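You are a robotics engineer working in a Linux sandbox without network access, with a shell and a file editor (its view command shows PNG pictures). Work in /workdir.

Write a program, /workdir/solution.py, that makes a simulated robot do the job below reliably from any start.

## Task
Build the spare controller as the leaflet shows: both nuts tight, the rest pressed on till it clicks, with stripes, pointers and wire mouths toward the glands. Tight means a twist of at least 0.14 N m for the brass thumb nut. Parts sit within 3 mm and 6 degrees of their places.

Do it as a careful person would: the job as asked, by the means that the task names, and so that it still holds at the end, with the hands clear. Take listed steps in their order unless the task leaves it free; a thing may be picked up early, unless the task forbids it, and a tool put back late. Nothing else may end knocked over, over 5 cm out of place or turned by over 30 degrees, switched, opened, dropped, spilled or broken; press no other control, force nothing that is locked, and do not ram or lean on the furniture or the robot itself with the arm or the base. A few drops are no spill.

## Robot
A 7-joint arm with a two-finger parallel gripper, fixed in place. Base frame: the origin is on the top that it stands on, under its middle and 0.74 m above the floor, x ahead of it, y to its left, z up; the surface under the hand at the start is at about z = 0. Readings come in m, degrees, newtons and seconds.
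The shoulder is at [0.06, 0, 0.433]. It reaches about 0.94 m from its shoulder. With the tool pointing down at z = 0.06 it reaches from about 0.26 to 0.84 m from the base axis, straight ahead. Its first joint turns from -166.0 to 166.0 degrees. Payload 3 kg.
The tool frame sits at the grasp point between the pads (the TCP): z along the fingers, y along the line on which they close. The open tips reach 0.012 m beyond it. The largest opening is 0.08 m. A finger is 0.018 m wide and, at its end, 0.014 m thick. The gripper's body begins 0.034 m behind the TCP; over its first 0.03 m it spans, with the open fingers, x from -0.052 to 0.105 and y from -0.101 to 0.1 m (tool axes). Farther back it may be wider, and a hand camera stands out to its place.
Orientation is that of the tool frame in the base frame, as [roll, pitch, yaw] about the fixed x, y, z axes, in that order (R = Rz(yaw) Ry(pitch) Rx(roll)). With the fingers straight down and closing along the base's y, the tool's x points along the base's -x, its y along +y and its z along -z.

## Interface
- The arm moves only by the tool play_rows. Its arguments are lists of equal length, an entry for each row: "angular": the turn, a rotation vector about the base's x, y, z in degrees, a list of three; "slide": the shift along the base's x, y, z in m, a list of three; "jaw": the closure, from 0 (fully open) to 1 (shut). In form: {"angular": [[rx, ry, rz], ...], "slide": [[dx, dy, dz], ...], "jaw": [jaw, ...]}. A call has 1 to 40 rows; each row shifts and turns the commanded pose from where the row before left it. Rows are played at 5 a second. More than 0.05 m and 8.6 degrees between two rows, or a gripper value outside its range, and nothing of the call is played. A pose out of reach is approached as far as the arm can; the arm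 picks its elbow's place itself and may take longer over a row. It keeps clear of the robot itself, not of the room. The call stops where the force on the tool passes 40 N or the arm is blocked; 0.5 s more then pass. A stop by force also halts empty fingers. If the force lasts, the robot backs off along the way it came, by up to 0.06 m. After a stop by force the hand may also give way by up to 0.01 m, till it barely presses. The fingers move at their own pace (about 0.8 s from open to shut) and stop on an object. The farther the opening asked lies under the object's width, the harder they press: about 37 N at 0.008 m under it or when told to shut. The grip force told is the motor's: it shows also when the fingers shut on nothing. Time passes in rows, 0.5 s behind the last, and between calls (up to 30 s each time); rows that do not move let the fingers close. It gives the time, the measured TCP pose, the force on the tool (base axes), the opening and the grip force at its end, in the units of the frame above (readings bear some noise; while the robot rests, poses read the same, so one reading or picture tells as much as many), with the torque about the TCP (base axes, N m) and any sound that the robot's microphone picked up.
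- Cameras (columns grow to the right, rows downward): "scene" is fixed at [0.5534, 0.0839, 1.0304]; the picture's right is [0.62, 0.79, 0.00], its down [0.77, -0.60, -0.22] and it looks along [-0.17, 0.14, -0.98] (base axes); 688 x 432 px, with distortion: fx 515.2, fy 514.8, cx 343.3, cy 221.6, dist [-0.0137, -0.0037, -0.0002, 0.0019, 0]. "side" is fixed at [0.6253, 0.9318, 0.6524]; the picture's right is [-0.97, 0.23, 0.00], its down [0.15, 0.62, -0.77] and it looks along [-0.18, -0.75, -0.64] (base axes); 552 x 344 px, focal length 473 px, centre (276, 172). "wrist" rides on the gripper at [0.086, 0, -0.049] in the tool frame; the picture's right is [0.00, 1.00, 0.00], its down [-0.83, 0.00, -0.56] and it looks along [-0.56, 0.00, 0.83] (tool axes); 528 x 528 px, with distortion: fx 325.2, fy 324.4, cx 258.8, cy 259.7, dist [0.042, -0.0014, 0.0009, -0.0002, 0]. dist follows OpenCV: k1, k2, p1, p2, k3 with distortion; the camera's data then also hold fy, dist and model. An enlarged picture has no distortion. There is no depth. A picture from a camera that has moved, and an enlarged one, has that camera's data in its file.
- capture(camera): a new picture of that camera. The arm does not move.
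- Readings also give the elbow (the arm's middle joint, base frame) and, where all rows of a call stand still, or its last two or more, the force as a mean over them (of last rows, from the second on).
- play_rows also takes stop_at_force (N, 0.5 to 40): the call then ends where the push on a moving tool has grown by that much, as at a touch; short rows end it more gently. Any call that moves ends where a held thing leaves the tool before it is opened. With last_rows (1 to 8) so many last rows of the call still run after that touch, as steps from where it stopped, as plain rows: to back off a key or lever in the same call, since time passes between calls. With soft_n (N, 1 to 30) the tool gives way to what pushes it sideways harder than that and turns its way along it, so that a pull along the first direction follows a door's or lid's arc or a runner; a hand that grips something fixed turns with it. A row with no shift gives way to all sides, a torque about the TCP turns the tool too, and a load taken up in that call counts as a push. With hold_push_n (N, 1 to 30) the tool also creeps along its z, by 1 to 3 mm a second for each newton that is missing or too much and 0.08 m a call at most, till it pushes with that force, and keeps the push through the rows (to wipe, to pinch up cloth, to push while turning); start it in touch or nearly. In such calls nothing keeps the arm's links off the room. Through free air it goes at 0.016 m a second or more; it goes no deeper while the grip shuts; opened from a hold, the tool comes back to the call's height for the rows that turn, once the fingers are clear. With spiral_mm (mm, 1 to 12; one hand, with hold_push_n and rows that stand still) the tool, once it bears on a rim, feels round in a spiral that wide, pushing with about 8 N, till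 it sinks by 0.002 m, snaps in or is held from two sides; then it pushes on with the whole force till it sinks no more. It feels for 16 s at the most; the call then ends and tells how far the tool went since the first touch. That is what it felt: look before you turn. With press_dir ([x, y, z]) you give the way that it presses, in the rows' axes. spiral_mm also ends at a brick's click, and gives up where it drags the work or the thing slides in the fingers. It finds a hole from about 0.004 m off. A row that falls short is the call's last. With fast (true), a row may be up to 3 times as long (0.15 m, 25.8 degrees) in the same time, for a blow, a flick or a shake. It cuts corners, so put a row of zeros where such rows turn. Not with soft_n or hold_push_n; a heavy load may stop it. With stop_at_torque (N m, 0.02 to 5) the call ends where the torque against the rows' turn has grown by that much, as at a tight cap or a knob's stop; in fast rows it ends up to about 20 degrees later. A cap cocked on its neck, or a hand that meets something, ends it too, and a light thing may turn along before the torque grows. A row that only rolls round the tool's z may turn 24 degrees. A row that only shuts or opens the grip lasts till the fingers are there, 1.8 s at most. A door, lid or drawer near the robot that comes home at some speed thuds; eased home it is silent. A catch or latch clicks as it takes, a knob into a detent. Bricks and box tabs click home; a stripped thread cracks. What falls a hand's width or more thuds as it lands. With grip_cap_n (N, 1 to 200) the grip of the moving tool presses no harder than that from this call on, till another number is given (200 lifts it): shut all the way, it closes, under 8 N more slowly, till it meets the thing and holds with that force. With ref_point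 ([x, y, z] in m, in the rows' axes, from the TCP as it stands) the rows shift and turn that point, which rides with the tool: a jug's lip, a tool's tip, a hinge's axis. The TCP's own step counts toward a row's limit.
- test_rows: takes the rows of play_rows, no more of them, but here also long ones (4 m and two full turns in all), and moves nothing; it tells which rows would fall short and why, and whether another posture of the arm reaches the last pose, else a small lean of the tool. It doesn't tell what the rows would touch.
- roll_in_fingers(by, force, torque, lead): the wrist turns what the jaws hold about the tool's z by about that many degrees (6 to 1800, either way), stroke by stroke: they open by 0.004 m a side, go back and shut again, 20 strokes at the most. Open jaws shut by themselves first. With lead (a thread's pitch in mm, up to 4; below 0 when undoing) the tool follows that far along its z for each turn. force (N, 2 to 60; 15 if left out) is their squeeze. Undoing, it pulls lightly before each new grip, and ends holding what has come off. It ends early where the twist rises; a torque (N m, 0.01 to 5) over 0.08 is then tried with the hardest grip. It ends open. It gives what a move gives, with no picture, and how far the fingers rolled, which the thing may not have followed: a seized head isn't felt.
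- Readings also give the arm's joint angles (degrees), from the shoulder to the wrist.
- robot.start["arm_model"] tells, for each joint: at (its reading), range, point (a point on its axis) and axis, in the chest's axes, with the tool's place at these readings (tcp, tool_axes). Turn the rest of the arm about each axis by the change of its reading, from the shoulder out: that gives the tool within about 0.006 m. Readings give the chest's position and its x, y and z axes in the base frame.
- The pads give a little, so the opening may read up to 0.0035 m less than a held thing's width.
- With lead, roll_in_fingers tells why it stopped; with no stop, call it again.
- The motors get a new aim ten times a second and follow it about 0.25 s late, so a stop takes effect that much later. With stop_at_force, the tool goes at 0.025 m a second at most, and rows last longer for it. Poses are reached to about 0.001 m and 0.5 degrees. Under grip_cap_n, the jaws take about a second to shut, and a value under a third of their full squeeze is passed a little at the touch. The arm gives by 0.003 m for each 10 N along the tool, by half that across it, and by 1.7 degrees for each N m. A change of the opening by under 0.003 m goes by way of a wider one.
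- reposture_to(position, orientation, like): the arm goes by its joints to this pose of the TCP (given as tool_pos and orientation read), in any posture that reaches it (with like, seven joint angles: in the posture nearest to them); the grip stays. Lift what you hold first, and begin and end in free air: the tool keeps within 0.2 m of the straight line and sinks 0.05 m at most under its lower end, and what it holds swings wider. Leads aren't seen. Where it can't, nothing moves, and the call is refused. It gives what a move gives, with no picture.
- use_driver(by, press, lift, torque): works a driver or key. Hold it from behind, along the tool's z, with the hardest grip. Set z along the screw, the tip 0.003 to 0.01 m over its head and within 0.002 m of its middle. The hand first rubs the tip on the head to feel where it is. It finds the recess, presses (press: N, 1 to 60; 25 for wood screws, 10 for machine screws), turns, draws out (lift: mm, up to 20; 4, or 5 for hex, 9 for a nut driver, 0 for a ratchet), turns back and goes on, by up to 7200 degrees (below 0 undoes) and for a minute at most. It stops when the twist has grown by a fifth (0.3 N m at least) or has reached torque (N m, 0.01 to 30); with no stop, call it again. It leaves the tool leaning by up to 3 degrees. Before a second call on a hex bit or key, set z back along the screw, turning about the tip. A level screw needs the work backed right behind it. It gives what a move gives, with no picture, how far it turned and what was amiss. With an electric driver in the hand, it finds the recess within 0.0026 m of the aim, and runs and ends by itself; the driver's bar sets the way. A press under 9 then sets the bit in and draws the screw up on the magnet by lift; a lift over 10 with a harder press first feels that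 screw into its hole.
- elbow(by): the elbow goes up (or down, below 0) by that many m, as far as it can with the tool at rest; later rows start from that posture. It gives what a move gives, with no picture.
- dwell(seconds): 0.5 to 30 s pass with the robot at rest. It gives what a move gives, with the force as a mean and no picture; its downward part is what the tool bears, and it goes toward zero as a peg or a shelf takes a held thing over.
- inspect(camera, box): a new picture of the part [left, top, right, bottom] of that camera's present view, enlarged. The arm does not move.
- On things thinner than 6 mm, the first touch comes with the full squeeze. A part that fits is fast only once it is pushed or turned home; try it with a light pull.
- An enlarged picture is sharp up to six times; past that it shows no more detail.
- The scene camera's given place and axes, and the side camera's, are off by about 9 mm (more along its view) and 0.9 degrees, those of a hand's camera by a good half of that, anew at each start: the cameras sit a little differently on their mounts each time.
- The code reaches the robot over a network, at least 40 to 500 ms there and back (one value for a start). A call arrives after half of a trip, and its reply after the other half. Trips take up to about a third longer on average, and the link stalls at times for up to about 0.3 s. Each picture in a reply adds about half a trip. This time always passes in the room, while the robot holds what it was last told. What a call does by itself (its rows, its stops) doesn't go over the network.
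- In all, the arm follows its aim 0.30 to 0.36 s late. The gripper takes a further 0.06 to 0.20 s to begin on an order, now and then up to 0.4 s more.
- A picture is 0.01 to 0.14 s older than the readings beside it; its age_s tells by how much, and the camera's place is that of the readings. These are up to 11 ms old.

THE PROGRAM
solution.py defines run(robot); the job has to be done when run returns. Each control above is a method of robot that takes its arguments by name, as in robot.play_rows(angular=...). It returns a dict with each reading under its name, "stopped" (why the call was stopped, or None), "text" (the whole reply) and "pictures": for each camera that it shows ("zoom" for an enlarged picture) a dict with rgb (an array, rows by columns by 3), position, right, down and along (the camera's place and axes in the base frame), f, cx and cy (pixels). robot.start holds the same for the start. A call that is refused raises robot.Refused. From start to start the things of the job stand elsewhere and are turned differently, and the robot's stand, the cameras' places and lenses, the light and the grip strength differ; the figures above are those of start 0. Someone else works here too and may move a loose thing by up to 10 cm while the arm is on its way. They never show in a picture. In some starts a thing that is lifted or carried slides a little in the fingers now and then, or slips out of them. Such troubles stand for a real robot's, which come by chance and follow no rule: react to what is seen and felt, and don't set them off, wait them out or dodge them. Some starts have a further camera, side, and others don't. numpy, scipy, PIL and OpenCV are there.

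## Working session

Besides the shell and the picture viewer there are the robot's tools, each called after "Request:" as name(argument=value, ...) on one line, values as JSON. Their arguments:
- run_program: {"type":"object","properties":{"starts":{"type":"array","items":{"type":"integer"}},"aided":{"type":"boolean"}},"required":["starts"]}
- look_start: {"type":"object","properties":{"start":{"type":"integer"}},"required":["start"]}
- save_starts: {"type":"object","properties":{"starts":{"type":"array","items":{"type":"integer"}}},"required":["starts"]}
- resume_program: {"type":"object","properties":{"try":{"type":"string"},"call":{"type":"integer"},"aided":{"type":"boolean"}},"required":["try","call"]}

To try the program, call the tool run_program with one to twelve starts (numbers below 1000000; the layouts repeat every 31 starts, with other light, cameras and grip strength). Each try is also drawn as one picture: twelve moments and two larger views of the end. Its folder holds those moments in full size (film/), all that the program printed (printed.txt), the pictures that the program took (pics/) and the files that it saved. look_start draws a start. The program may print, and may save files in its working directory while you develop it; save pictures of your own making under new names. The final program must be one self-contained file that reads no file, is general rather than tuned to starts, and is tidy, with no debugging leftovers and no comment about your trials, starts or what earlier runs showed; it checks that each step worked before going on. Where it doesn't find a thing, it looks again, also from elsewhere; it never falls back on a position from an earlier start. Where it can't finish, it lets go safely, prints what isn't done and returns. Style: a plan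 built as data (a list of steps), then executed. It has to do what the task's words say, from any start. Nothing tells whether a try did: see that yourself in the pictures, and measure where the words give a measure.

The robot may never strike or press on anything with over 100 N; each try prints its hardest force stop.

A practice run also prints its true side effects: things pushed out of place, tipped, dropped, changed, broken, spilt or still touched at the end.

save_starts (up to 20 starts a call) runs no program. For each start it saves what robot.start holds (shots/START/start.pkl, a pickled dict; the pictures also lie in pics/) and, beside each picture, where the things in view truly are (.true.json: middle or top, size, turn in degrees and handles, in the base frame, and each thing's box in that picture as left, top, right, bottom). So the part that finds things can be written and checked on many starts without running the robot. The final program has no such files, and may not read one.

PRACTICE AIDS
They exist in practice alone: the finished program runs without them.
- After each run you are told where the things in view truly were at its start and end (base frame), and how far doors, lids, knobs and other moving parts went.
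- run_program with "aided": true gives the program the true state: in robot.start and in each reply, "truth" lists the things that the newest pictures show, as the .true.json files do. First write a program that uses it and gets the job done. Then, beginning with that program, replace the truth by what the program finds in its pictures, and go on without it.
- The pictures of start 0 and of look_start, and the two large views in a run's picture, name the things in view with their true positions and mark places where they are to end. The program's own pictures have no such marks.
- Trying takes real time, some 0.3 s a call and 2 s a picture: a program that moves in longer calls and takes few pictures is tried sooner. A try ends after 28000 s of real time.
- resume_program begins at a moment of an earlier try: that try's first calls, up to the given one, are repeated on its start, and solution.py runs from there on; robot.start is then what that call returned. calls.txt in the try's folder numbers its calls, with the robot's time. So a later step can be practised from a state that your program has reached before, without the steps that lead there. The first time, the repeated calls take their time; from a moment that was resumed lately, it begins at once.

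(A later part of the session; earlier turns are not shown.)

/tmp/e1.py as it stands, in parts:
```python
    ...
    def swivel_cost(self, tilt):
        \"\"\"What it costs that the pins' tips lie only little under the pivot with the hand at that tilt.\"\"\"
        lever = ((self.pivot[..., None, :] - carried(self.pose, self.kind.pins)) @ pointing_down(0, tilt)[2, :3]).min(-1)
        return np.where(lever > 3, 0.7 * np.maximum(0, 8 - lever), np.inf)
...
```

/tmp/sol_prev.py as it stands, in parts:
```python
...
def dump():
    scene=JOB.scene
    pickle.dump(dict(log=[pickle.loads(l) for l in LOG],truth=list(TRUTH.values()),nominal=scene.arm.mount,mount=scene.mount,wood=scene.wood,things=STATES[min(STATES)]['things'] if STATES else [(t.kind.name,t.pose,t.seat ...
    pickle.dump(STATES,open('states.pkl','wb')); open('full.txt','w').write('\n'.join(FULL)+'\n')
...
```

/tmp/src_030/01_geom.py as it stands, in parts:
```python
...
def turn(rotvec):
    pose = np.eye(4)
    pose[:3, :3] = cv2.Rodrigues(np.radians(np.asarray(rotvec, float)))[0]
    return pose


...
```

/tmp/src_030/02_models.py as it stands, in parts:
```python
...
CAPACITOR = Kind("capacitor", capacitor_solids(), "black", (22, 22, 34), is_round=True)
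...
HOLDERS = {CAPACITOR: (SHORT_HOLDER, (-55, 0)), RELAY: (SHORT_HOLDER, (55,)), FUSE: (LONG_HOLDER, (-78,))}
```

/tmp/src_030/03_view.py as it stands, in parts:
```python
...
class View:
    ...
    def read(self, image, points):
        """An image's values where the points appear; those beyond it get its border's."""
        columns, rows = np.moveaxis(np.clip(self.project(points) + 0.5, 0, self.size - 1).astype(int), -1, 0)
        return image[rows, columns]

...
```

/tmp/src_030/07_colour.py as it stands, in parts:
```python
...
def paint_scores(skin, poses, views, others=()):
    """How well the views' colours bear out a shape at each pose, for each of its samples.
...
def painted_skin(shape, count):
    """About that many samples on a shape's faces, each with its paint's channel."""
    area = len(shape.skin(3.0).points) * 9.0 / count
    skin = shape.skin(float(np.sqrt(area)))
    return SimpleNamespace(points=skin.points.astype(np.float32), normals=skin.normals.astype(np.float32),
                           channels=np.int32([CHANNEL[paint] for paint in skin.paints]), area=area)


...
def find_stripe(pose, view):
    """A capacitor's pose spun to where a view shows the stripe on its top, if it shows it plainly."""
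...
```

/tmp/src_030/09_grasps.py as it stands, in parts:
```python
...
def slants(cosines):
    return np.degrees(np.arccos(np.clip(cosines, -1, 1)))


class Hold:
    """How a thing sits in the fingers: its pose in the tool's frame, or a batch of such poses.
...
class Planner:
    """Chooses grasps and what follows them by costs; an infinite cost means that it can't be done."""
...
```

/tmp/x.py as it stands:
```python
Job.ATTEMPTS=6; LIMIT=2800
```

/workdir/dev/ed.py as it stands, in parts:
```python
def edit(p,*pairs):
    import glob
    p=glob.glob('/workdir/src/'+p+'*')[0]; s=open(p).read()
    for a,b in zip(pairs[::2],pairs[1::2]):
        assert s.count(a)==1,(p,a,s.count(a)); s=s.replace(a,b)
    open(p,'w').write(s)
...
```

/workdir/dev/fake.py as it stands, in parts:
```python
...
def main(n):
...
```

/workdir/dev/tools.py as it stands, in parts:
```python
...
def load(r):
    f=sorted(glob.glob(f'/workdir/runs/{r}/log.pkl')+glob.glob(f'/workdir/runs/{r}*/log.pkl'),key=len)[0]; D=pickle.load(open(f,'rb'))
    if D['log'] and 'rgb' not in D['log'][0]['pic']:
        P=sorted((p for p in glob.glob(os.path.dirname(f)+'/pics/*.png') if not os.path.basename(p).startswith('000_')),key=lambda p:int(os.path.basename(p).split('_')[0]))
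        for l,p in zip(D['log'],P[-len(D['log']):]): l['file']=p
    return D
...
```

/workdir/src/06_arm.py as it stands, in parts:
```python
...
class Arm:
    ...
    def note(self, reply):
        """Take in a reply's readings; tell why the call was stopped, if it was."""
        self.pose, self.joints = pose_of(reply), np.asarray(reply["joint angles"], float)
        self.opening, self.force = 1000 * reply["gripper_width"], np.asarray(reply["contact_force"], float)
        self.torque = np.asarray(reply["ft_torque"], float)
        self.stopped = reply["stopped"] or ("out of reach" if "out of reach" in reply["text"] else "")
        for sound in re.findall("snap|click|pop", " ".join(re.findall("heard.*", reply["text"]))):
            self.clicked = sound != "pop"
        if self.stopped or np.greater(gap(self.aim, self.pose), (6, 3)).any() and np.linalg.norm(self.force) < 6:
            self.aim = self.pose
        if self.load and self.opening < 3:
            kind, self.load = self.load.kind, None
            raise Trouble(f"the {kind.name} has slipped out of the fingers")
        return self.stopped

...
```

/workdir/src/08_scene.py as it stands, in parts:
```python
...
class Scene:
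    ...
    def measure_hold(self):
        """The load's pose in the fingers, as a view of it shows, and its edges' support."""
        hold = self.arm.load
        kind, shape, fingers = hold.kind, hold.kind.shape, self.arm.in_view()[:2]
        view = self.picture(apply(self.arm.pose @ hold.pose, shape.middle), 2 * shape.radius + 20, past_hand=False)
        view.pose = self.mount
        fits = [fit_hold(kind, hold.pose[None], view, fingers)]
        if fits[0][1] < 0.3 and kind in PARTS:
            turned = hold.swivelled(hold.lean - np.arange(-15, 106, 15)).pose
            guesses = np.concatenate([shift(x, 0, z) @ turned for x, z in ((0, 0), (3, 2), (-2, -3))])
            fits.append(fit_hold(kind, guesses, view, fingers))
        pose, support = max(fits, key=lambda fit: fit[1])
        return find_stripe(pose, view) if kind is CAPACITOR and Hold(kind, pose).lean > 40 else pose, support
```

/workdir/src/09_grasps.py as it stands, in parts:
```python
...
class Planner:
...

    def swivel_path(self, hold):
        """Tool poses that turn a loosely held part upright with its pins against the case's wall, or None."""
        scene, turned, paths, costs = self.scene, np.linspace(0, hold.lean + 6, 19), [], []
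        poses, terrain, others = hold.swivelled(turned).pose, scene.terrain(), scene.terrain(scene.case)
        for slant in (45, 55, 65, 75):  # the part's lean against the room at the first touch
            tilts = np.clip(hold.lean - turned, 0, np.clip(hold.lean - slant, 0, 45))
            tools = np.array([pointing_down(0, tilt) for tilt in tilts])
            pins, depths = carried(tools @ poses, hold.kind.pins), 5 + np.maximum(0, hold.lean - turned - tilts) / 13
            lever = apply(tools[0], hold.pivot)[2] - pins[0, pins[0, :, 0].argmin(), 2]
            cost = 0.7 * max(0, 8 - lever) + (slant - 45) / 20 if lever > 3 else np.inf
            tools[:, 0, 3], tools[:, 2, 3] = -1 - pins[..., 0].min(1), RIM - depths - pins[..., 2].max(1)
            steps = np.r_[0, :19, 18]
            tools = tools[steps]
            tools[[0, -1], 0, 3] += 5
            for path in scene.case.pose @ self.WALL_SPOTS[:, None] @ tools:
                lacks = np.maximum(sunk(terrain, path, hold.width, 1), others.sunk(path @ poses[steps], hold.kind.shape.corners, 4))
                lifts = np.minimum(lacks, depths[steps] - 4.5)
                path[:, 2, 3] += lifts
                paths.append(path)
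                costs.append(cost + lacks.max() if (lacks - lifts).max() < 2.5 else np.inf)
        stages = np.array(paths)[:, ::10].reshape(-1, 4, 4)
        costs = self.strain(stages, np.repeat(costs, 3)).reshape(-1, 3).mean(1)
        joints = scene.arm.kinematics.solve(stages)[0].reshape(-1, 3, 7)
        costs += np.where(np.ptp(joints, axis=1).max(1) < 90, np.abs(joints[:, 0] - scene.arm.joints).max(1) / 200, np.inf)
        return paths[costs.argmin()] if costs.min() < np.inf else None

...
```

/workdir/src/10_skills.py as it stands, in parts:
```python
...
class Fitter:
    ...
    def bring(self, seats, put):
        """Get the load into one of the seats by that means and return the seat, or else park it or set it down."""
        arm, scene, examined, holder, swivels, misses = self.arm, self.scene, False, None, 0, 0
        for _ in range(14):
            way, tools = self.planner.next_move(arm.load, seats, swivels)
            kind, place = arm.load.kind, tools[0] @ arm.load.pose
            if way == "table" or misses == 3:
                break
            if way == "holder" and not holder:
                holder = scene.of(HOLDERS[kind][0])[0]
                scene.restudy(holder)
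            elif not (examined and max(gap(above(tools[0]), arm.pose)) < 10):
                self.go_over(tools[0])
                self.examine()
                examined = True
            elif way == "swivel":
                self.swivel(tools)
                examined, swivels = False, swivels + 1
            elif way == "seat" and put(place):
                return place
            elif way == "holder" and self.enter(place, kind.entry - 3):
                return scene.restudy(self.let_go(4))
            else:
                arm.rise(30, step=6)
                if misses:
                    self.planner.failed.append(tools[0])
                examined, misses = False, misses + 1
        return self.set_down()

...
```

```bash
cd /workdir/dev; cp /tmp/e1.py e1_tmp.py; python3 e1_tmp.py; rm e1_tmp.py; cat ed.py; cd ..; cat src/07_colour.py
```

```text
def edit(p,*pairs):
    import glob
    p=glob.glob('/workdir/src/'+p+'*')[0]; s=open(p).read()
    for a,b in zip(pairs[::2],pairs[1::2]):
        assert s.count(a)==1,(p,a,s.count(a)); s=s.replace(a,b)
    open(p,'w').write(s)
def between(p,a,b):
    import glob
    s=open(glob.glob('/workdir/src/'+p+'*')[0]).read(); i=s.index(a); return s[i:s.index(b,i)]


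# ---------------------------------------------------------------- colours and the search for poses

# How each paint looks beside the table's wood, in logarithms of (red / green, green / blue, lightness):
# the two ends of its range, its spread in hue and in lightness, and its share of a picture.
PAINTS = {
    "wood": ((0.025, 0.045, 0.1), (-0.03, -0.06, -0.3), 0.022, 0.2, 0.6),
    "paper": ((-0.03, -0.04, 0.1), (-0.06, -0.08, 0.1), 0.02, 0.3, 0.06),
    "pale": ((-0.14, -0.12, 0.2), (-0.125, -0.125, -0.2), 0.02, 0.2, 0.12),
    "grey": ((-0.09, -0.18, 0.1), (-0.085, -0.16, -0.15), 0.02, 0.2, 0.04),
    "black": ((-0.09, -0.15, -0.9), (-0.08, -0.15, -0.45), 0.03, 0.15, 0.01),
    "white": ((-0.085, -0.14, 0.4), (-0.085, -0.14, 0.8), 0.03, 0.2, 0.005),
    "steel": ((-0.09, -0.14, 0.4), (-0.02, -0.04, -0.05), 0.04, 0.25, 0.005),
    "blue": ((-0.45, -0.42, -0.55), (-0.19, -0.26, -0.25), 0.04, 0.4, 0.03),
    "green": ((-0.62, 0.19, 0.0), (-0.28, 0.0, 0.0), 0.04, 0.45, 0.005),
    "yellow": ((0.02, 1.0, 0.2), (-0.03, 0.4, 0.2), 0.05, 0.45, 0.003),
    "brass": ((0.14, 0.5, 0.0), (0.1, 0.22, 0.0), 0.04, 0.45, 0.003),
    "orange": ((0.43, 0.53, 0.0), (0.27, 0.1, 0.0), 0.04, 0.45, 0.003),
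}
CHANNEL = {paint: channel for channel, paint in enumerate([*PAINTS, "not wood", "any", "shown"])}
TONE_LOW, TONE_STEP, TONE_COUNTS = np.array([-0.9, -0.7, -1.6]), np.array([0.01, 0.0125, 0.1]), (160, 180, 30)
ODDS = 50  # log odds are kept as whole numbers, that many to the unit


def tones(rgb):
    red, green, blue = np.moveaxis(np.log(rgb + np.float32(4)), -1, 0)
    return np.stack([red - green, green - blue, (red + green + blue) / 3], -1)


def wood_hue(views):
    """The commonest warm hue in these views."""
    hues = np.concatenate([tones(view.blurred(2))[view.usable > 0][::7, :2] for view in views])
    warm = hues[hues.sum(1) > np.percentile(hues.sum(1), 55)]
    hue = np.median(warm, 0)
    for _ in range(5):
        hue = hues[np.linalg.norm(hues - hue, axis=1) < 0.05].mean(0)
    return hue


@functools.cache
def odds_table():
    """For each step of tone, the log odds of each channel."""
    table = np.zeros((*TONE_COUNTS, len(CHANNEL)), np.int8)
    for sheet, red in zip(table, range(TONE_COUNTS[0])):
        tone, densities = np.dstack([np.full(TONE_COUNTS[1:], red), *np.indices(TONE_COUNTS[1:])]) * TONE_STEP + TONE_LOW, []
        for one, other, hue_spread, light_spread, _ in PAINTS.values():
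            spread = np.array([hue_spread, hue_spread, light_spread])
            off, span = (tone - one) / spread, np.subtract(other, one) / spread
            off -= np.clip(off @ span / (span @ span), 0, 1)[..., None] * span
            volume = 15.7 * spread.prod() * (1 + np.linalg.norm(span) / 2.5)
            densities.append((1 + (off ** 2).sum(2) / 12) ** -7.5 / volume)
        overall = np.dstack(densities) @ [paint[-1] for paint in PAINTS.values()] + 0.02
        odds = np.minimum(np.log(np.dstack(densities) / overall[..., None] + 0.1), 2.3)
        sheet[:] = np.round(ODDS * np.dstack([odds, np.minimum(-0.7 - odds[..., 0], 1.2), 0 * overall, overall > 0]))
    return table


def judge_paints(view, wood, scale):
    """Give each pixel the log odds of each paint; scale is the pixels for each mm of what is looked at."""
    image = view.blurred(0.7)
    tone = tones(image)
    on_board = (tone[..., 0] < wood[0] - 0.17) & (tone[..., 1] < wood[1] - 0.21)  # which is darker than the wood
    coarse = cv2.resize(40 * (tone[..., 2] + np.float32(0.6) * on_board), None, fx=0.25 / scale, fy=0.25 / scale, interpolation=cv2.INTER_AREA)
    around = cv2.medianBlur(np.pad(coarse.astype(np.uint8), 8, "reflect"), 17)[8:-8, 8:-8].astype(np.float32)
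    tone[..., 2] -= cv2.resize(around, tuple(view.size)) / 40
    steps = np.clip((tone - np.r_[wood, 0] - TONE_LOW) / TONE_STEP + 0.5, 0, np.subtract(TONE_COUNTS, 1)).astype(int)
    odds = odds_table()[steps[..., 0], steps[..., 1], steps[..., 2]]
    glare = (image > 247).any(2)
    odds[glare, :len(PAINTS)] = np.maximum(odds[glare, :len(PAINTS)], 0)
    odds[glare, CHANNEL["black"]], odds[glare, CHANNEL["not wood"]] = -ODDS, 0
    odds[view.usable == 0] = 0
    view.paint_odds, view.range = odds, view.focus / scale


def paint_scores(skin, poses, views, others=()):
    """How well the views' colours bear out a shape at each pose, for each of its samples.

    What the others (placed shapes) hide from a view doesn't count."""
    poses = np.asarray(poses)
    scores = np.zeros((len(poses), len(skin.points)), np.float32)
    points = np.float32(np.c_[skin.points, np.ones(len(skin.points))].T)
    for view in views:
        eyes = np.einsum("nji,nj->ni", poses[:, :3, :3], view.eye - poses[:, :3, 3])
        facing = np.maximum(0, np.float32(unit(eyes - skin.points.mean(0))) @ skin.normals.T)
        for (shape, place), n in itertools.product(others, range(len(poses))):
            back, front = inverse(place), np.flatnonzero(facing[n])
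            lifted = apply(back @ poses[n], skin.points[front] + 0.2 * skin.normals[front])
            facing[n, front] *= ~shape.hides(lifted, apply(back, view.eye))
        cameras = np.float32(view.lens @ (inverse(view.pose) @ poses)[:, :3]).transpose(1, 0, 2)
        across, down, depth = (cameras.reshape(-1, 4) @ points).reshape(3, len(poses), -1)
        near = 1 / np.maximum(depth, 1)
        columns, rows = (np.clip(one * near + 0.5, 0, int(most) - 1).astype(np.int32) for one, most in zip((across, down), view.size))
        odds = view.paint_odds.take((rows * int(view.size[0]) + columns) * len(CHANNEL) + skin.channels)
        scores += facing * np.minimum(np.float32(view.range) * near, 1.3) ** 2 * odds
    return scores * (skin.area / ODDS / max(1, len(views)))


@functools.cache
def painted_skin(shape, count):
    """About that many samples on a shape's faces, each with its paint's channel."""
    area = len(shape.skin(3.0).points) * 9.0 / count
    skin = shape.skin(float(np.sqrt(area)))
    return SimpleNamespace(points=skin.points.astype(np.float32), normals=skin.normals.astype(np.float32),
                           channels=np.int32([CHANNEL[paint] for paint in skin.paints]), area=area)


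def likeness(shape, pose, views, others=()):
    """For each paint of a placed shape, its mean log odds over what the views show of it."""
    skin, others = painted_skin(shape, 3000), [(shape, pose), *others]
    plain = SimpleNamespace(**{**vars(skin), "channels": np.full_like(skin.channels, CHANNEL["shown"])})
    scores, shown = (np.bincount(skin.channels, paint_scores(one, [pose], views, others)[0], len(CHANNEL)) for one in (skin, plain))
    return dict(zip(CHANNEL, scores / (shown + 10)))


def jiggled(poses, middle, twists):
    """Each pose shifted, and turned about the shape's middle, by its twist."""
    moved = poses.copy()
    moved[:, :3, :3] = Rotation.from_rotvec(twists[:, 3:], degrees=True).as_matrix() @ poses[:, :3, :3]
    moved[:, :3, 3] += twists[:, :3] + (poses[:, :3, :3] - moved[:, :3, :3]) @ middle
    return moved


def climb(shape, poses, views, spread, keep, count=400, rounds=10, tries=12):
    """Move the best of these poses to where the colours bear them out most; best first."""
    skin, chance = painted_skin(shape, count), np.random.default_rng(0)
    scores = paint_scores(skin, poses, views).sum(1)
    for kept, size in zip(np.geomspace(*keep, rounds).round().astype(int), np.geomspace(1, 0.2, rounds)):
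        best = np.argsort(-scores)[:kept]
        poses, scores = poses[best], scores[best]
        twists = chance.normal(size=(len(poses), tries, 6)) * spread * size
        twists[:, 0] = 0
        moved = jiggled(poses.repeat(tries, 0), shape.middle, twists.reshape(-1, 6))
        results = paint_scores(skin, moved, views).sum(1).reshape(-1, tries)
        poses, scores = moved[results.argmax(1) + tries * np.arange(len(poses))], results.max(1)
    best = np.argsort(-scores)
    return poses[best], scores[best]


def peaks(views, paint, middle, reach, levels, width, least):
    """Places within reach of the middle where the views agree on a patch of that paint; best first."""
    step = width / 4
    corner, cells = np.asarray(middle[:2]) - reach, int(2 * reach / step) + 1
    sums = np.zeros((len(levels), cells, cells, 2), np.float32)
    for view in views:
        box = (2 * round(0.35 * width * view.focus / view.range) + 1,) * 2
        odds = cv2.blur(cv2.blur(np.maximum(view.paint_odds[..., CHANNEL[paint]] / np.float32(ODDS), -1), box), box)
        image = np.dstack([odds * view.usable, view.usable]).astype(np.float32)
        for total, level in zip(sums, levels):
            grid = view.lens @ view.pose[:3, :3].T @ np.c_[X * step, Y * step, np.r_[corner, level] - view.eye]
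            total += cv2.warpPerspective(image, grid, (cells, cells), flags=cv2.INTER_LINEAR | cv2.WARP_INVERSE_MAP)
    strengths = (sums[..., 0] - 0.5) / (sums[..., 1] + 0.5)
    strength = cv2.GaussianBlur(strengths.max(0), (0, 0), 0.7)
    rows, columns = np.nonzero((strength == cv2.dilate(strength, np.ones((7, 7)))) & (strength > least))
    found = [(strength[r, c], np.r_[corner + (c * step, r * step), levels[strengths[:, r, c].argmax()]])
             for r, c in zip(rows, columns)]
    return sorted(found, key=lambda peak: -peak[0])


@functools.cache
def with_surround(kind):
    """A flat thing's shape on a patch of bare table."""
    shape = kind.shape
    patches = [oblong(*shape.middle[:2], *(shape.high - shape.low)[:2] + wider) for wider in (24, 0)]
    return Shape(shape.solids + [mark(patches[0], 0.1, "wood"), mark(patches[1], 0.12, "any")])


LEVEL = np.array([1, 1, 0, 0, 0, 1])  # the ways in which a thing can move on the table


def find_flat(kind, views, places):
    """The best pose, flat on the table near one of these places, and its edges' support."""
    shape, middle, guesses, fits = with_surround(kind), kind.centre * (1, 1, 0), [], []
    for place in places:
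        showing = sorted((view for view in views if view.shows(place)), key=lambda view: -view.scale(place))[:6]
        poses = np.array([flat(*place[:2], yaw) @ shift(-middle) for yaw in range(0, 360, 15)])
        poses, scores = climb(shape, poses, showing, 14 * LEVEL, (12, 1), 700)
        guesses.append((scores[0], poses[0], showing))
    for _, guess, showing in sorted(guesses, key=lambda guess: -guess[0]):
        if len(fits) < 4 and all(gap(guess, pose)[0] > 30 for pose, _ in fits):
            ways = []
            for pose in (guess, guess @ shift(middle) @ turn(Z * 180) @ shift(-middle)):
                pose = climb(shape, pose[None], showing, 5 * LEVEL, (1, 1), 2500, 8, 20)[0][0]
                pose, support = fit_edges(kind.shape, pose, showing, (5, 3, 2, 1.5), 5 * LEVEL + 1e-3)
                paints = likeness(kind.shape, pose, showing)
                ways.append((sum(paints.values()) + 10 * support.mean(), pose, support.mean() * (paints[kind.paint] > 0)))
            fits.append(max(ways, key=lambda way: way[0])[1:])
    return max(fits, key=lambda fit: fit[1], default=(None, 0.0))


def find_loose(kind, views, places):
    """As find_flat, but the board may also lie aslant on other things."""
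    fits = [find_flat(kind, views, places)]
    for place in places[:2] if kind is BOARD and fits[0][1] < 0.3 else ():
        showing = sorted((view for view in views if view.shows(place)), key=lambda view: -view.scale(place))[:4]
        poses = np.array([flat(*place[:2], yaw, z) for yaw in range(0, 360, 15) for z in (8, 24)])
        poses = climb(kind.shape, poses, showing, np.array([12, 12, 5, 5, 5, 10]), (36, 4), 900, 18)[0]
        for pose in distinct(kind, poses, 2):
            for way in (pose, pose @ turn(Z * 180)):
                way = climb(kind.shape, way[None], showing, np.full(6, 2.5), (1, 1), 3000, 10, 20)[0][0]
                way, support = fit_edges(kind.shape, way, showing, (6, 4, 3, 2, 1.5), (5, 5, 5, 5, 5, 5))
                fits.append((way, 0.85 * support.mean() * (likeness(kind.shape, way, showing)[kind.paint] > 0)))
    return max(fits, key=lambda fit: fit[1])


def find_leaflet(views, case):
    """The pose of the leaflet that stands behind the case."""
    around = [mark(oblong(0, 20, 480, 100), 0.1, "wood"), mark(oblong(0, 40, 422, 80), 0.12, "any")]
    poses = np.array([case @ flat(x, y, yaw) for x in range(-100, 161, 40) for y in range(110, 221, 15) for yaw in (-8, 0, 8)])
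    pose = climb(Shape(LEAFLET.shape.solids + around), poses, views, np.array([8, 8, 0, 0, 0, 2]), (12, 2), 2500)[0][0]
    fits = [fit_edges(LEAFLET.shape, pose @ shift(x, 0, 0), views, (10, 6, 3), 10 * LEVEL + 1e-3) for x in (-28, -14, 0, 14, 28)]
    return max(fits, key=lambda fit: fit[1].mean())[0]


def calibrate(pose, views, nominal):
    """The case's pose and the camera's mount that make these views of the case agree."""
    corners, spread = CASE_BLOCK.corners, np.array([5, 5, 5, 0, 0, 1])
    seen = [apply(climb(CASE_BLOCK, pose[None], [view], spread, (1, 1), 5000, 16, 24)[0][0], corners) for view in views]
    wanted = [(view.project(points), view.shows(points) / view.scale(pose[:3, 3])) for view, points in zip(views, seen)]

    def misses(twists):
        for view in views:
            view.pose = view.tool @ nudged(nominal, twists[6:])
        points = apply(nudged(pose, twists[:6] * LEVEL), corners)
        errors = [(view.project(points) - pixels) * weights[:, None] for view, (pixels, weights) in zip(views, wanted)]
        return np.r_[np.ravel(errors), twists / np.r_[[20] * 6, 2, 2, 2, 0.2, 0.2, 0.2]]

    twists = least_squares(misses, np.zeros(12), loss="soft_l1").x
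    misses(twists)
    pose, mount = nudged(pose, twists[:6] * LEVEL), nudged(nominal, twists[6:])
    return fit_mount(CASE.shape, pose, views, mount, nominal, (2.2, 1.8, 1.4, 1, 0.7), 10 * LEVEL + 1e-3)


CUBE_TURNS = np.array([turn(rotvec) for rotvec in Rotation.create_group("O").as_rotvec(degrees=True)])
ROUND_TURNS = np.array([turn(X * flip) @ turn(Z * spin) for flip in (0, 180) for spin in range(0, 360, 5)])
FACE_TURNS = np.array([turn(Z * yaw) @ cube for yaw in range(0, 90, 15) for cube in CUBE_TURNS])
ANY_TURNS = np.array([turn(rotvec) for rotvec in Rotation.random(500, 0).as_rotvec(degrees=True)])


def unlikeness(kind, a, b):
    """The least angle between two poses of a part, allowing for its symmetry."""
    if not kind.alike:
        return angle(a[:3, 2], b[:3, 2])
    return min(gap(a @ turn(Z * spin), b)[1] for spin in range(0, 360, kind.alike))


def distinct(kind, poses, count, apart=25):
    chosen = []
    for pose in poses:
        if len(chosen) < count and all(unlikeness(kind, pose, other) > apart for other in chosen):
            chosen.append(pose)
    return chosen


def guess_part(kind, views, place, ground):
    """Poses near a place that the colours bear out, resting on the ground or any way up, and the best score."""
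    shape, spread = kind.shape, np.array([2.5, 2.5, 2.5, 14, 14, 14])
    resting = shift(place) @ FACE_TURNS @ shift(-kind.centre)
    resting[:, 2, 3] += ground - carried(resting, shape.corners)[..., 2].min(1)
    resting, scores = climb(shape, resting, views, spread * LEVEL, (70, 12), 300, 9, 8)
    free = np.r_[resting, shift(place) @ ANY_TURNS @ shift(-kind.centre)]
    free, more = climb(shape, free, views, spread, (80, 6), 300, 14, 10)
    return distinct(kind, resting, 3), distinct(kind, free, 2), max(scores[0], more[0])


def settled(kind, pose):
    """The pose set exactly on a face or flank if it nearly lies so, and the ways it may then still move."""
    up = pose[2, :3]
    rests = [Z, -Z, unit(up * (1, 1, 0))] if kind.is_round else [*np.eye(3), *-np.eye(3)]
    rest = max(rests, key=lambda rest: rest @ up)
    if angle(rest, up) > 7:
        return None, None
    by = unit(np.cross(pose[:3, :3] @ rest, Z)) * angle(rest, up)
    rolls = kind.is_round and rest[2] == 0
    return jiggled(pose[None], kind.centre, np.r_[0, 0, 0, by][None])[0], (1, 1, 1, 10 if rolls else 1e-3, 1e-3, 10)


def judge_part(kind, views, pose, others, ground):
    """A part's pose refined on its edges, with how well it fits."""
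    shape = kind.shape
    fits = [(*fit_edges(shape, pose, views, (2, 1.3, 0.9), (2, 2, 2, 10, 10, 10), others=others), 1.0)]
    rest, spread = settled(kind, fits[0][0])
    if rest is not None and abs(apply(rest, shape.corners)[:, 2].min() - ground) < 2.5:
        axes = turn(Z * heading(rest[:3, 2]))[:3, :3]
        fits.append((*fit_edges(shape, rest, views, (1.3, 0.9), spread, axes, others), 1.3))
    pose, support, trust = max(fits, key=lambda fit: fit[1].mean() * fit[2])
    trust *= 0.6 if apply(pose, shape.corners)[:, 2].min() < ground - 3 else 1
    colour = paint_scores(painted_skin(shape, 5000), [pose], views, [(shape, pose), *others]).sum()
    worth = colour * np.sqrt(max(0.0, (support - 0.12).sum()) * shape.spacing / len(views) * trust)
    return SimpleNamespace(kind=kind, pose=pose, support=support.mean(), colour=colour, worth=worth)


def find_part(kinds, views, place, others, ground):
    """The best fits of parts of these kinds near a place; best first."""
    guesses, fits = {kind: guess_part(kind, views, place, ground) for kind in kinds}, []
    for kind, (resting, free, score) in guesses.items():
        if score > max(0, 0.8 * max(guess[2] for guess in guesses.values())):
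            first = [judge_part(kind, views, pose, others, ground) for pose in distinct(kind, resting + free, 5, 8)]
            best = max(first, key=lambda fit: fit.worth).pose
            turned = best @ shift(kind.centre) @ (ROUND_TURNS if kind.is_round else CUBE_TURNS) @ shift(-kind.centre)
            jitter = np.array([0.3, 0.3, 0.3, 1, 1, 1]) * (1 if kind.is_round else 3)
            turned = climb(kind.shape, turned, views, jitter, (24, 12), 2500, 3, 6)[0]
            fits += first + [judge_part(kind, views, pose, others, ground)
                             for pose in distinct(kind, [best, *turned], 4, 12)[1:]]
    for best in sorted(fits, key=lambda fit: -fit.worth)[:1]:
        longer = [(kind, (kind.size[0] - best.kind.size[0]) / 2) for kind in kinds if kind.size[1:] == best.kind.size[1:]]
        fits += [judge_part(kind, views, best.pose @ shift(side * by, 0, 0), others, ground)
                 for kind, by in longer if by for side in (-1, 1)]
    return sorted(fits, key=lambda fit: -fit.worth)


def find_stripe(pose, view):
    """A capacitor's pose spun to where a view shows the stripe on its top, if it shows it plainly."""
    spins = np.arange(0, 360, 2)
    rings = np.array([ring(Z * 33.9, diameter, len(spins)) for diameter in (19.4, 20.2, 21)])
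    light = np.log(sample(view.blurred(0.7), view.project(apply(pose, rings))).mean(2).min(0) + 4)
    light = np.clip(light - np.median(light), 0, 0.4)
    window = (np.abs(spins - 180) < 26) - 0.5 * (np.abs(spins - 180) < 52)
    contrasts = np.array([np.roll(window, k - len(spins) // 2) @ light for k in range(len(spins))]) / 13
    best = (contrasts - 0.015 * np.sin(np.radians(spins))).argmax()
    return pose @ turn(Z * (spins[best] + 90)) if contrasts[best] > 0.06 else pose


def fit_seated(kind, seat, views, others):
    """A thing's pose in or just over a seat, spun as its marks show, and whether it is plainly seen there."""
    def refined(pose, reaches):
        pose, support = fit_edges(kind.shape, pose, views, reaches, (2, 2, 3, 3, 3, 5), others=others)
        return pose, support.mean()

    pose = max((refined(seat @ shift(0, 0, z), (3, 2)) for z in (0, 4.5)), key=lambda fit: fit[1])[0]
    spins = np.array([pose @ turn(Z * spin) for spin in range(0, kind.alike or 1, 10 if kind.is_round else 180)])
    scores = paint_scores(painted_skin(kind.shape, 5000), spins, views, others).sum(1)
    fits = [refined(spins[best], (2, 1.3, 0.9)) for best in sorted({0, scores.argmax()})]
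    pose, support = fits[-1] if fits[-1][1] > 1.02 * fits[0][1] else fits[0]
    return pose, support > 0.23 and likeness(kind.shape, pose, views, others)[kind.paint] > 0.3


def fit_hold(kind, guesses, view, fingers):
    """A held thing's pose in the tool's frame, found from these guesses, and its edges' support."""
    shape, fits = kind.shape, []
    moved = climb(shape, guesses.repeat(4, 0), [view], np.array([4, 0, 4, 0, 8, 0]), (24, 6), 2500)[0]
    for guess in [*distinct(kind, moved, 3, 10), *guesses]:
        axes = np.c_[np.cross(Y, guess[:3, 2]), Y, guess[:3, 2]]
        spread = (3, 0.2, 3, 0.3, 6, 2 if kind.is_round and kind.alike else 0.3)
        fits.append(fit_edges(shape, guess, [view], (2.5, 1.6, 1.0, 0.6), spread, axes, fingers))
    pose, support = max(fits, key=lambda fit: (fit[1] - 0.15).sum())
    return pose, support.mean()
```

```bash
cd /workdir/dev; cat > t.py <<'EOF'
from ed import *
edit('07',
"""def fit_seated(kind, seat, views, others):""",
'''def find_spin(pose, view, fingers):
    """A capacitor's pose spun a little to where a view shows the stripe on its flank, if it shows it plainly."""
    poses = np.array([pose @ turn(Z * spin) for spin in (0, *range(-30, 31, 3))])
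    scores = paint_scores(painted_skin(CAPACITOR.shape, 5000), poses, [view], fingers).sum(1)
    return poses[scores.argmax()] if scores.max() > scores[0] + 150 else pose


def fit_seated(kind, seat, views, others):''')
edit('08',
"""        return find_stripe(pose, view) if kind is CAPACITOR and Hold(kind, pose).lean > 40 else pose, support""",
"""        if kind is CAPACITOR:
            pose = find_stripe(pose, view) if Hold(kind, pose).lean > 40 else find_spin(pose, view, fingers)
        return pose, support""")
edit('10',
"for _ in range(14):","for _ in range(16):",
"misses == 3:","misses == 4:",
"""                if misses:
                    self.planner.failed.append(tools[0])
""",
"""                if kind is CAPACITOR:  # with its stripe hidden, its spin is only roughly known
                    arm.load = Hold(kind, arm.load.pose @ turn(Z * (12, -24, 12, 0)[misses]))
                if misses > (kind is CAPACITOR):
                    self.planner.failed.append(tools[0])
""")
EOF
python3 t.py; cd ..; ./mk dev/hook.py /tmp/x.py; cd dev; export OMP_NUM_THREADS=1; (TIP=1 python3 fake.py 0 11 > /tmp/f1.txt 2>&1 &) ; TIP=1 python3 fake.py 30 13; cat /tmp/f1.txt
```

```text
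== layout 30
   lacking long holder
   lacking short holder
   HIT load relay -7.9 pick/pick/rise/glide/play
   HIT load fuse -3.6 pick/pick/rise/glide/play
   HIT load long holder -4.0 pick/pick/rise/glide/play
   HIT load short holder -2.3 pick/pick/rise/glide/play
   HIT hand circuit board -0.9 press_in/enter/feel/glide/play
both knobs: no way was found to get the knob into its place
   | knob r438 c0 t0 l0 TABLE | 2-way r472 c1 t0 l0 TABLE | relay r481 c2 t0 l90 TABLE | fuse r477 c1 t0 l-87 TABLE | circu r353 c1 t0 l0 | thumb r598 c1 t0 l0 | thumb r544 c22 t0 l90 TABLE | thumb r552 c22 t0 l90 TABLE | thumb r555 c22 t0 l90 TABLE | thumb r539 c22 t31 l60 TABLE | thumb r548 c1 t0 l-0 | capac r683 c2 t0 l90 sw | capac r565 c2 t0 l90 sw | relay r519 c2 t0 l90 sw | fuse r465 c6 t0 l90 sw | 2-way r483 c0 t0 l0 | 3-way r623 c9 t15 l105 TABLE | 3-way r558 c3 t0 l90 sw | 4-way r745 c5 t15 l75 sw | knob r622 c0 t0 l-0 | knob r236 c40 t42 l132 ROUGH TABLE | knob r505 c21 t0 l90 TABLE | knob r500 c21 t0 l90 TABLE | knob r515 c21 t0 l90 TABLE | knob r495 c21 t0 l90 TABLE | knob r505 c21 t0 l90 TABLE | knob r520 c21 t0 l90 TABLE | knob r516 c21 t0 l90 TABLE | knob r516 c21 t0 l90 TABLE | knob r539 c21 t0 l90 TABLE | knob r541 c21 t0 l90 TABLE | knob r551 c21 t0 l90 TABLE | knob r558 c20 t45 l-45 TABLE | knob r549 c0 t0 l-0
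   done sim 1588 calls 685 cpu 121 318 MB
== layout 13
list(itertools.dropwhile(J.perform,PLAN)); J.withdraw()
  File "/workdir/src/11_plan.py", line 107, in perform
    step.action(self, *step.arguments)
    ~~~~~~~~~~~^^^^^^^^^^^^^^^^^^^^^^^
  File "/workdir/src/11_plan.py", line 11, in take_stock
    self.scene.take_stock()
    ~~~~~~~~~~~~~~~~~~~~~^^
  File "/workdir/dev/fake.py", line 104, in stock2
    s0()
    ~~^^
  File "/workdir/dev/fake.py", line 67, in stock
    S.things=things; S.case=S.of(CASE)[0]; B=S.bench=Bench.__new__(Bench); rows,columns=np.indices(np.array(Terrain.CELLS)//5); B.places=np.dstack([columns+.5,rows+.5,0*rows])*5+np.r_[Terrain.CORNER,0]
                            ~~~~~~~~~~^^^
IndexError: list index out of range

== layout 0
   HIT load short holder -4.4 pick/pick/rise/glide/play
two-way plug: no way was found to get the 2-way plug into its place
two-way plug: no way was found to get the 2-way plug into its place
   | 3-way r591 c0 t0 l0 TABLE | relay r558 c0 t0 l90 TABLE | circu r665 c0 t0 l0 | thumb r529 c1 t0 l0 | thumb r760 c21 t15 l75 TABLE | thumb r640 c1 t0 l-0 | capac r404 c2 t0 l90 sw | capac r366 c8 t0 l90 sw HOLDER | capac r465 c0 t0 l-0 | relay r503 c2 t0 l90 sw | fuse r351 c3 t0 l90 sw | 2-way r259 c26 t45 l-135 TABLE | 2-way r492 c23 t0 l180 TABLE | 2-way r488 c23 t0 l-180 TABLE | 2-way r513 c23 t0 l-180 TABLE | 2-way r524 c23 t0 l-180 TABLE | 2-way r520 c23 t0 l-180 TABLE | 2-way r520 c23 t0 l-180 TABLE | 2-way r509 c23 t0 l-180 TABLE | 2-way r516 c23 t0 l-180 TABLE | 2-way r516 c23 t0 l-180 TABLE | 2-way r520 c23 t0 l-180 TABLE | 2-way r520 c23 t0 l-180 TABLE | 2-way r520 c23 t0 l-180 TABLE | 2-way r520 c23 t0 l-180 TABLE | 2-way r517 c23 t0 l-180 TABLE | 2-way r516 c23 t0 l-180 TABLE | 2-way r520 c23 t0 l-180 TABLE | 2-way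 r520 c23 t0 l-180 TABLE | 2-way r517 c23 t0 l-180 TABLE | 2-way r516 c23 t0 l-180 TABLE | 2-way r520 c23 t0 l-180 TABLE | 2-way r521 c23 t0 l-180 TABLE | 2-way r514 c23 t0 l-180 TABLE | 2-way r517 c23 t0 l-180 TABLE
   LEFT two-way plug sim 1571 calls 684 cpu 114 306 MB
```

```bash
cd /workdir; cat dev/show; cat dev/sq; dev/show 030_start105 505 545 | cut -c1-330
```

```text
#!/bin/sh
# show RUN from to : condensed log
awk -v a=$2 -v b=$3 '{ if ($1 ~ /^[0-9]+$/) n=$1; if (n>=a && n<=b) print }' runs/$1*/full.txt | grep -v -e ' [a-z_/]*go [0-9e]' -e '/settle ' | sed -e 's/the force on the tool changed by as much as was asked; the commanded pose now lies on the row.s line, as far along as the tool got/F/' -e "s/{'stop_at_force': /{s/" -e "s/{'grip_cap_n': /{g/" -e 's/mean force/mf/' -e 's/np.float64//' -e "s/{'hold_push_n': \([0-9]*\), 'spiral_mm': \([0-9.]*\), 'press_dir': [^}]*}/{SPIRAL \1 \2}/" -e 's/the tool went since the first touch/went/' | sed -e "s/ ##.*//" | cut -c1-240
#!/bin/sh
# sq RUN step : very condensed
dev/st $1 "$2" | grep -v -e 'pick 1 {g' -e 'let_go' -e repost -e 'swivel 1 {g200' -e ' swivel [56] ' -e '/relax' -e 'come_down .*w[0-9.]* *$' -e '>> move seat' -e '>> move swivel' -e 'pick 1[67] {s4}.*w[0-9.]* *$' -e 'set_down 1[34] {s4}' -e ' screw ' -e 'STEP' | sed -e 's/ F\[[^]]*\]//' -e 's/stopped in row/sr/' | cut -c1-170
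506 1226 pick 1 {g200} [458.3 200.4  72.8] t0 F[-0.5, -0.7, 0.2] w36.3 
>> confirm relay [ 0.4  0.4  0.  -0.  -0.   0.2] 0.64 2.18 err [ 0.2 -0.6 -0.3] yaw 0 tilt 90/90
508 1229 pick/come_down 9 {s5} [460.3 201.1  43.9] t0 F[-1.3, -0.1, 0.0] w36.3 
>> settled [0.01 0.36 0.8  0.1  0.02 0.14]
509 1233 pick 16 {s4} [460.4 200.7  12.5] t0 F[0.1, 0.2, -0.1] w36.3 
510 1234 pick 1 {g200} [460.3 200.7  12.4] t0 F[-1.3, 0.5, -0.6] w23.8 
511 1236 pick 3  [460.1 200.7  25. ] t0 F[-0.2, -1.0, -0.5] w23.8 
512 1237 pick 4  [460.  201.   72.5] t0 F[0.4, -0.6, -0.9] w23.8 
>> move swivel
>> hold relay moved [-2.  -0.7  0.6 -0.2 -2.  -0.4] 0.52 lean 92 err [ 0.4  0.6 -1.1] yaw 1 tilt 67/65
>> move swivel
515 1245 swivel/come_down 16 {s5} [431.6 244.6  29.5] t27 F[-0.4, 0.0, 0.1] w23.8 
>> settled [-0.52  0.13  0.15  0.12  0.09  0.18]
516 1246 swivel 1 {g4} [431.5 244.6  29.4] t27 F[0.6, 0.1, 0.4] w23.7 
517 1252 swivel 24 {s10} [431.7 266.3  48.3] t0 F[-0.2, -0.8, -1.5] w23.7 
518 1254 swivel 1 {g200} [431.7 266.2  48.2] t0 F[0.3, -0.5, 0.3] w23.8 
519 1255 swivel 6  [430.7 266.1 109.3] t0 F[0.7, -0.2, 0.4] w23.8 
>> hold relay moved [  7.6  -0.1   0.7   0.1 -16.9  -0.2] 0.62 lean 17 err [ 0.6 -0.7  0.2] yaw 0 tilt 17/15
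>> move seat
>> REFUSED reposture_to it found no way there; nothing moved
>> hold relay moved [-0.2 -0.  -0.1  0.   2.2  0.1] 0.5 lean 15 err [-0.6  1.   0.8] yaw -0 tilt 2/1
>> move seat
524 1267 enter/come_down 14 {s5} [308.7 324.   55.8] t15 F[-0.4, 0.1, -0.8] w23.8 
>> settled [-0.62 -0.5   0.63  0.19  0.25  0.14]
525 1269 press_in/enter 13 {s4} [308.4 324.8  51. ] t15 F[-0.8, -0.5, -0.9] w23.8 stopped in row 8: F
526 1279 press_in/enter 3 {SPIRAL 10 4} [308.2 318.3  46.5] t15 F[0.1, 0.0, 0.4] w23.5 went: [0.0001, -0.0064, -0.004] | stopped in row 3: it sank and bears again, or is held from two sides; the commanded pose is now the measured one
>> enter relay False [-1.1 -6.2  1.7  0.9 -0.3 -0.1]
527 1280  5  [307.9 318.6  76.4] t15 F[0.2, 0.0, 0.8] w23.5 
>> move seat
>> REFUSED reposture_to it found no way there; nothing moved
>> hold relay moved [ 2.4 -0.  -1.4  0.2 13.1 -0. ] 0.53 lean 2 err [-0.7  0.3  0.6] yaw 0 tilt 13/14
>> move seat
>> REFUSED reposture_to it found no way there; nothing moved
>> hold relay moved [-0.1 -0.   0.1  0.1 -1.5  0. ] 0.5 lean 3 err [ 0.8 -0.6 -0.1] yaw 0 tilt 1/1
>> move seat
535 1294 enter/come_down 14 {s5} [307.9 343.4  55.8] t3 F[-0.5, -1.0, -0.2] w23.5 
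>> settled [ 0.02 -0.36 -0.66  0.02  0.27  0.03]
537 1298 press_in/enter 13 {s4} [307.9 342.7  51.6] t3 F[-0.3, 1.6, 1.1] w23.5 stopped in row 7: F
538 1315 press_in/enter 3 {SPIRAL 10 4} [309.3 342.8  46.4] t3 F[-1.5, 4.3, 8.4] w23.5 went: [0.0013, 0.0002, -0.0047]
>> enter relay True [ 1.7  0.3  1.4  0.5  0.7 -0.4]
539 1318 press_in 14 {s24} [309.4 343.   45.5] t3 F[-4.2, 3.9, 1.1] w23.5 heard: snap | stopped in row 12: F
540 1320 press_in/relax 3  [309.3 343.   45.5] t3 F[0.8, 3.9, -2.9] w23.5 
541 1321 press_in/relax 3  [309.3 343.1  45.5] t3 F[-1.4, -0.5, 0.1] w23.5 
```

```bash
cd /workdir/dev; cat > t.py <<'EOF'
from ed import *
edit('09',
"""        faces = (np.inf, 0, 8) if kind in HOLDERS else (0, 6, 11) if len(kind.pins) else (0, 9, 18)  # up, flank, down
        return (slants(np.stack([z, flank, -z], -1)) / 5 + faces).min(-1) + np.abs(self.TILTS) / 30
""",
"""        faces = (np.inf, 0, 14) if kind in HOLDERS else (0, 6, 20) if len(kind.pins) else (0, 16, 32)  # up, flank, down
        falls = slants(np.stack([z, flank, -z], -1))
        return (falls / 5 + np.maximum(0, falls - 35) / 2 + faces).min(-1) + np.abs(self.TILTS) / 30
""")
EOF
python3 t.py; cd ..; ./mk dev/hook.py /tmp/x.py; cd dev; export OMP_NUM_THREADS=1; (TIP=1 python3 fake.py 0 11 > /tmp/f1.txt 2>&1 &) ; TIP=1 python3 fake.py 30 20; sleep 20; cat /tmp/f1.txt; ls ../runs/030_start100; nproc
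```

```text
== layout 30
   lacking long holder
   lacking short holder
   HIT load relay -7.9 pick/pick/rise/glide/play
   HIT load fuse -3.6 pick/pick/rise/glide/play
   HIT load long holder -4.0 pick/pick/rise/glide/play
   HIT load short holder -2.3 pick/pick/rise/glide/play
   HIT hand circuit board -0.9 press_in/enter/feel/glide/play
   | knob r438 c0 t0 l0 TABLE | 2-way r472 c1 t0 l0 TABLE | relay r481 c2 t0 l90 TABLE | fuse r477 c1 t0 l-87 TABLE | circu r353 c1 t0 l0 | thumb r598 c1 t0 l0 | thumb r544 c22 t46 l-45 TABLE | thumb r551 c1 t0 l0 | capac r683 c2 t0 l90 sw | capac r565 c2 t0 l90 sw | relay r519 c2 t0 l90 sw | fuse r465 c6 t0 l90 sw | 2-way r483 c0 t0 l0 | 3-way r623 c9 t15 l105 TABLE | 3-way r575 c3 t0 l90 sw | 4-way r745 c5 t15 l75 sw | knob r622 c0 t0 l-0 | knob r236 c47 t42 l132 ROUGH TABLE | knob r496 c22 t15 l75 TABLE | knob r529 c0 t0 l-0
   done sim 1136 calls 449 cpu 117 319 MB
== layout 20
   HIT load case -1.0 pick/pick/rise/glide/play
   HIT load short holder -4.4 pick/pick/rise/glide/play
   HIT hand circuit board -0.9 press_in/enter/feel/glide/play
four-way plug: no way was found to get the 4-way plug into its place
four-way plug: no way was found to get the 4-way plug into its place
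   | capac r471 c7 t0 l90 ROUGH TABLE | relay r469 c1 t0 l90 TABLE | circu r454 c0 t0 l0 | thumb r449 c1 t0 l0 | thumb r443 c1 t0 l0 | capac r766 c2 t0 l90 sw | capac r518 c7 t2 l90 sw HOLDER | capac r637 c0 t0 l-0 | relay r429 c2 t0 l90 sw | fuse r246 c22 t15 l105 ROUGH TABLE | fuse r452 c6 t0 l90 sw | 2-way r483 c4 t0 l90 sw | 3-way r593 c25 t30 l150 TABLE | 3-way r528 c5 t0 l90 sw | 4-way r810 c4 t0 l90 TABLE | 4-way r523 c4 t0 l90 TABLE | 4-way r525 c4 t0 l90 TABLE | 4-way r521 c4 t0 l90 TABLE | 4-way r525 c4 t0 l90 TABLE | 4-way r527 c4 t0 l90 TABLE | 4-way r521 c4 t0 l90 TABLE | 4-way r519 c4 t0 l90 TABLE | 4-way r514 c4 t0 l90 TABLE | 4-way r519 c4 t0 l90 TABLE | 4-way r519 c4 t0 l90 TABLE | 4-way r521 c4 t0 l90 TABLE | 4-way r520 c4 t0 l90 TABLE | 4-way r508 c4 t0 l90 TABLE | 4-way r500 c4 t0 l90 TABLE | 4-way r512 c4 t0 l90 TABLE | 4-way r509 c4 t0 l90 TABLE | 4-way r509 c4 t0 l90 TABLE | 4-way r503 c4 t0 l90 TABLE | 4-way r525 c4 t0 l90 TABLE | 4-way r514 c4 t0 l90 TABLE | 4-way r525 c4 t0 l90 TABLE | 4-way r516 c4 t0 l90 TABLE | 4-way r527 c4 t0 l90 TABLE
   LEFT four-way plug sim 1751 calls 759 cpu 119 319 MB
== layout 0
   HIT load short holder -4.4 pick/pick/rise/glide/play
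   | 3-way r591 c0 t0 l0 TABLE | relay r558 c0 t0 l90 TABLE | circu r665 c0 t0 l0 | thumb r529 c1 t0 l0 | thumb r760 c21 t15 l75 TABLE | thumb r640 c1 t0 l-0 | capac r404 c2 t0 l90 sw | capac r366 c8 t0 l90 sw HOLDER | capac r465 c0 t0 l-0 | relay r503 c2 t0 l90 sw | fuse r351 c3 t0 l90 sw | 2-way r259 c26 t45 l-135 TABLE | 2-way r512 c2 t0 l90 sw | 3-way r442 c0 t0 l0 | 4-way r464 c1 t0 l0 | knob r674 c0 t0 l0 | knob r538 c22 t15 l75 TABLE | knob r519 c0 t0 l-0
   done sim 1012 calls 403 cpu 107 307 MB
== layout 11
   lacking long holder
   lacking short holder
   HIT load capacitor -6.0 pick/pick/rise/glide/play
   HIT load 2-way plug -2.7 pick/pick/rise/glide/play
   HIT load long holder -3.6 pick/pick/rise/glide/play
   HIT load short holder -4.4 pick/pick/rise/glide/play
   | 3-way r428 c2 t0 l0 TABLE | capac r420 c1 t0 l90 TABLE | 2-way r412 c0 t0 l0 TABLE | circu r301 c5 t15 l-15 | thumb r518 c21 t45 l-45 TABLE | thumb r604 c1 t0 l0 | thumb r481 c35 t30 l150 TABLE | thumb r569 c21 t15 l75 TABLE | thumb r552 c1 t0 l-0 | capac r488 c2 t0 l90 sw | capac r848 c9 t15 l105 sw HOLDER | capac r346 c1 t0 l-0 | relay r826 c3 t0 l90 sw | fuse r647 c4 t0 l90 sw | 2-way r600 c1 t0 l0 | 3-way r533 c0 t0 l0 | 4-way r739 c0 t0 l0 | knob r402 c0 t0 l0 | knob r474 c28 t0 l90 TABLE | knob r572 c19 t30 l60 TABLE | knob r595 c0 t0 l-0
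   done sim 1208 calls 468 cpu 91 317 MB
g -2.7 pick/pick/rise/glide/play
   HIT load long holder -3.6 pick/pick/rise/glide/play
   HIT load short holder -4.4 pick/pick/rise/glide/play
   | 3-way r428 c2 t0 l0 TABLE | capac r420 c1 t0 l90 TABLE | 2-way r412 c0 t0 l0 TABLE | circu r301 c5 t15 l-15 | thumb r518 c21 t45 l-45 TABLE | thumb r604 c1 t0 l0 | thumb r481 c28 t30 l150 TABLE | thumb r569 c21 t15 l75 TABLE | thumb r552 c1 t0 l-0 | capac r488 c2 t0 l90 sw | capac r848 c9 t15 l105 sw HOLDER | capac r346 c1 t0 l-0 | relay r826 c3 t0 l90 sw | fuse r647 c4 t0 l90 sw | 2-way r600 c1 t0 l0 | 3-way r533 c0 t0 l0 | 4-way r739 c0 t0 l0 | knob r402 c0 t0 l0 | knob r474 c21 t0 l90 TABLE | knob r572 c19 t30 l60 TABLE | knob r595 c0 t0 l-0
   done sim 1208 calls 468 cpu 123 317 MB
calls.txt
film
film.png
full.txt
log.pkl
pics
printed.txt
solution.py
states.pkl
1
```

```bash
cd /workdir/dev; cat > t.py <<'EOF'
import sys,os
sys.argv=['x']; os.environ['TIP']='1'
exec(open('fake.py').read())
sp=Planner.swivel_path
def g(s,hold):
    r=sp(s,hold)
    if r is None:
        print('NONE',hold.kind.name,hold.lean,hold.width,hold.pivot,hold.pose.round(1),[hold.swivel_cost(t) for t in (45,35,25,15)])
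        pickle.dump((hold.pose,[(t.kind.name,t.pose) for t in s.scene.things],s.scene.bench.heights),open('/tmp/none.pkl','wb'))
        import inspect
        src=inspect.getsource(sp).replace("        stages =","        print(np.round(costs,1).reshape(4,-1))\n        stages =").replace("        joints =","        print(np.round(costs,1).reshape(4,-1))\n        joints =").replace("        return paths","        print(np.round(costs,1).reshape(4,-1))\n        return paths")
        import textwrap; ns=dict(globals()); exec(textwrap.dedent(src),ns); ns['swivel_path'](s,hold)
        sys.exit()
    return r
Planner.swivel_path=g
main(20)
EOF
OMP_NUM_THREADS=1 python3 t.py
```

```text
== layout 20
   HIT load case -1.0 pick/pick/rise/glide/play
   HIT load short holder -4.4 pick/pick/rise/glide/play
   HIT hand circuit board -0.9 press_in/enter/feel/glide/play
NONE 4-way plug 89.99999999999999 14.0 [-5.25  0.    3.5 ] [[ -0.    0.    1.  -17.5]
 [ -0.   -1.    0.    0. ]
 [  1.   -0.   -0.    9.5]
 [  0.    0.    0.    1. ]] [array(0.15), array(2.66), array(inf), array(inf)]
[[inf inf inf inf inf inf inf inf inf inf inf inf inf]
 [inf inf inf inf inf inf inf inf inf inf inf inf inf]
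 [inf inf inf inf inf inf inf inf inf inf inf inf inf]
 [inf inf inf inf inf inf inf inf inf inf inf inf inf]]
[[inf inf inf inf inf inf inf inf inf inf inf inf inf]
 [inf inf inf inf inf inf inf inf inf inf inf inf inf]
 [inf inf inf inf inf inf inf inf inf inf inf inf inf]
 [inf inf inf inf inf inf inf inf inf inf inf inf inf]]
[[inf inf inf inf inf inf inf inf inf inf inf inf inf]
 [inf inf inf inf inf inf inf inf inf inf inf inf inf]
 [inf inf inf inf inf inf inf inf inf inf inf inf inf]
 [inf inf inf inf inf inf inf inf inf inf inf inf inf]]
```

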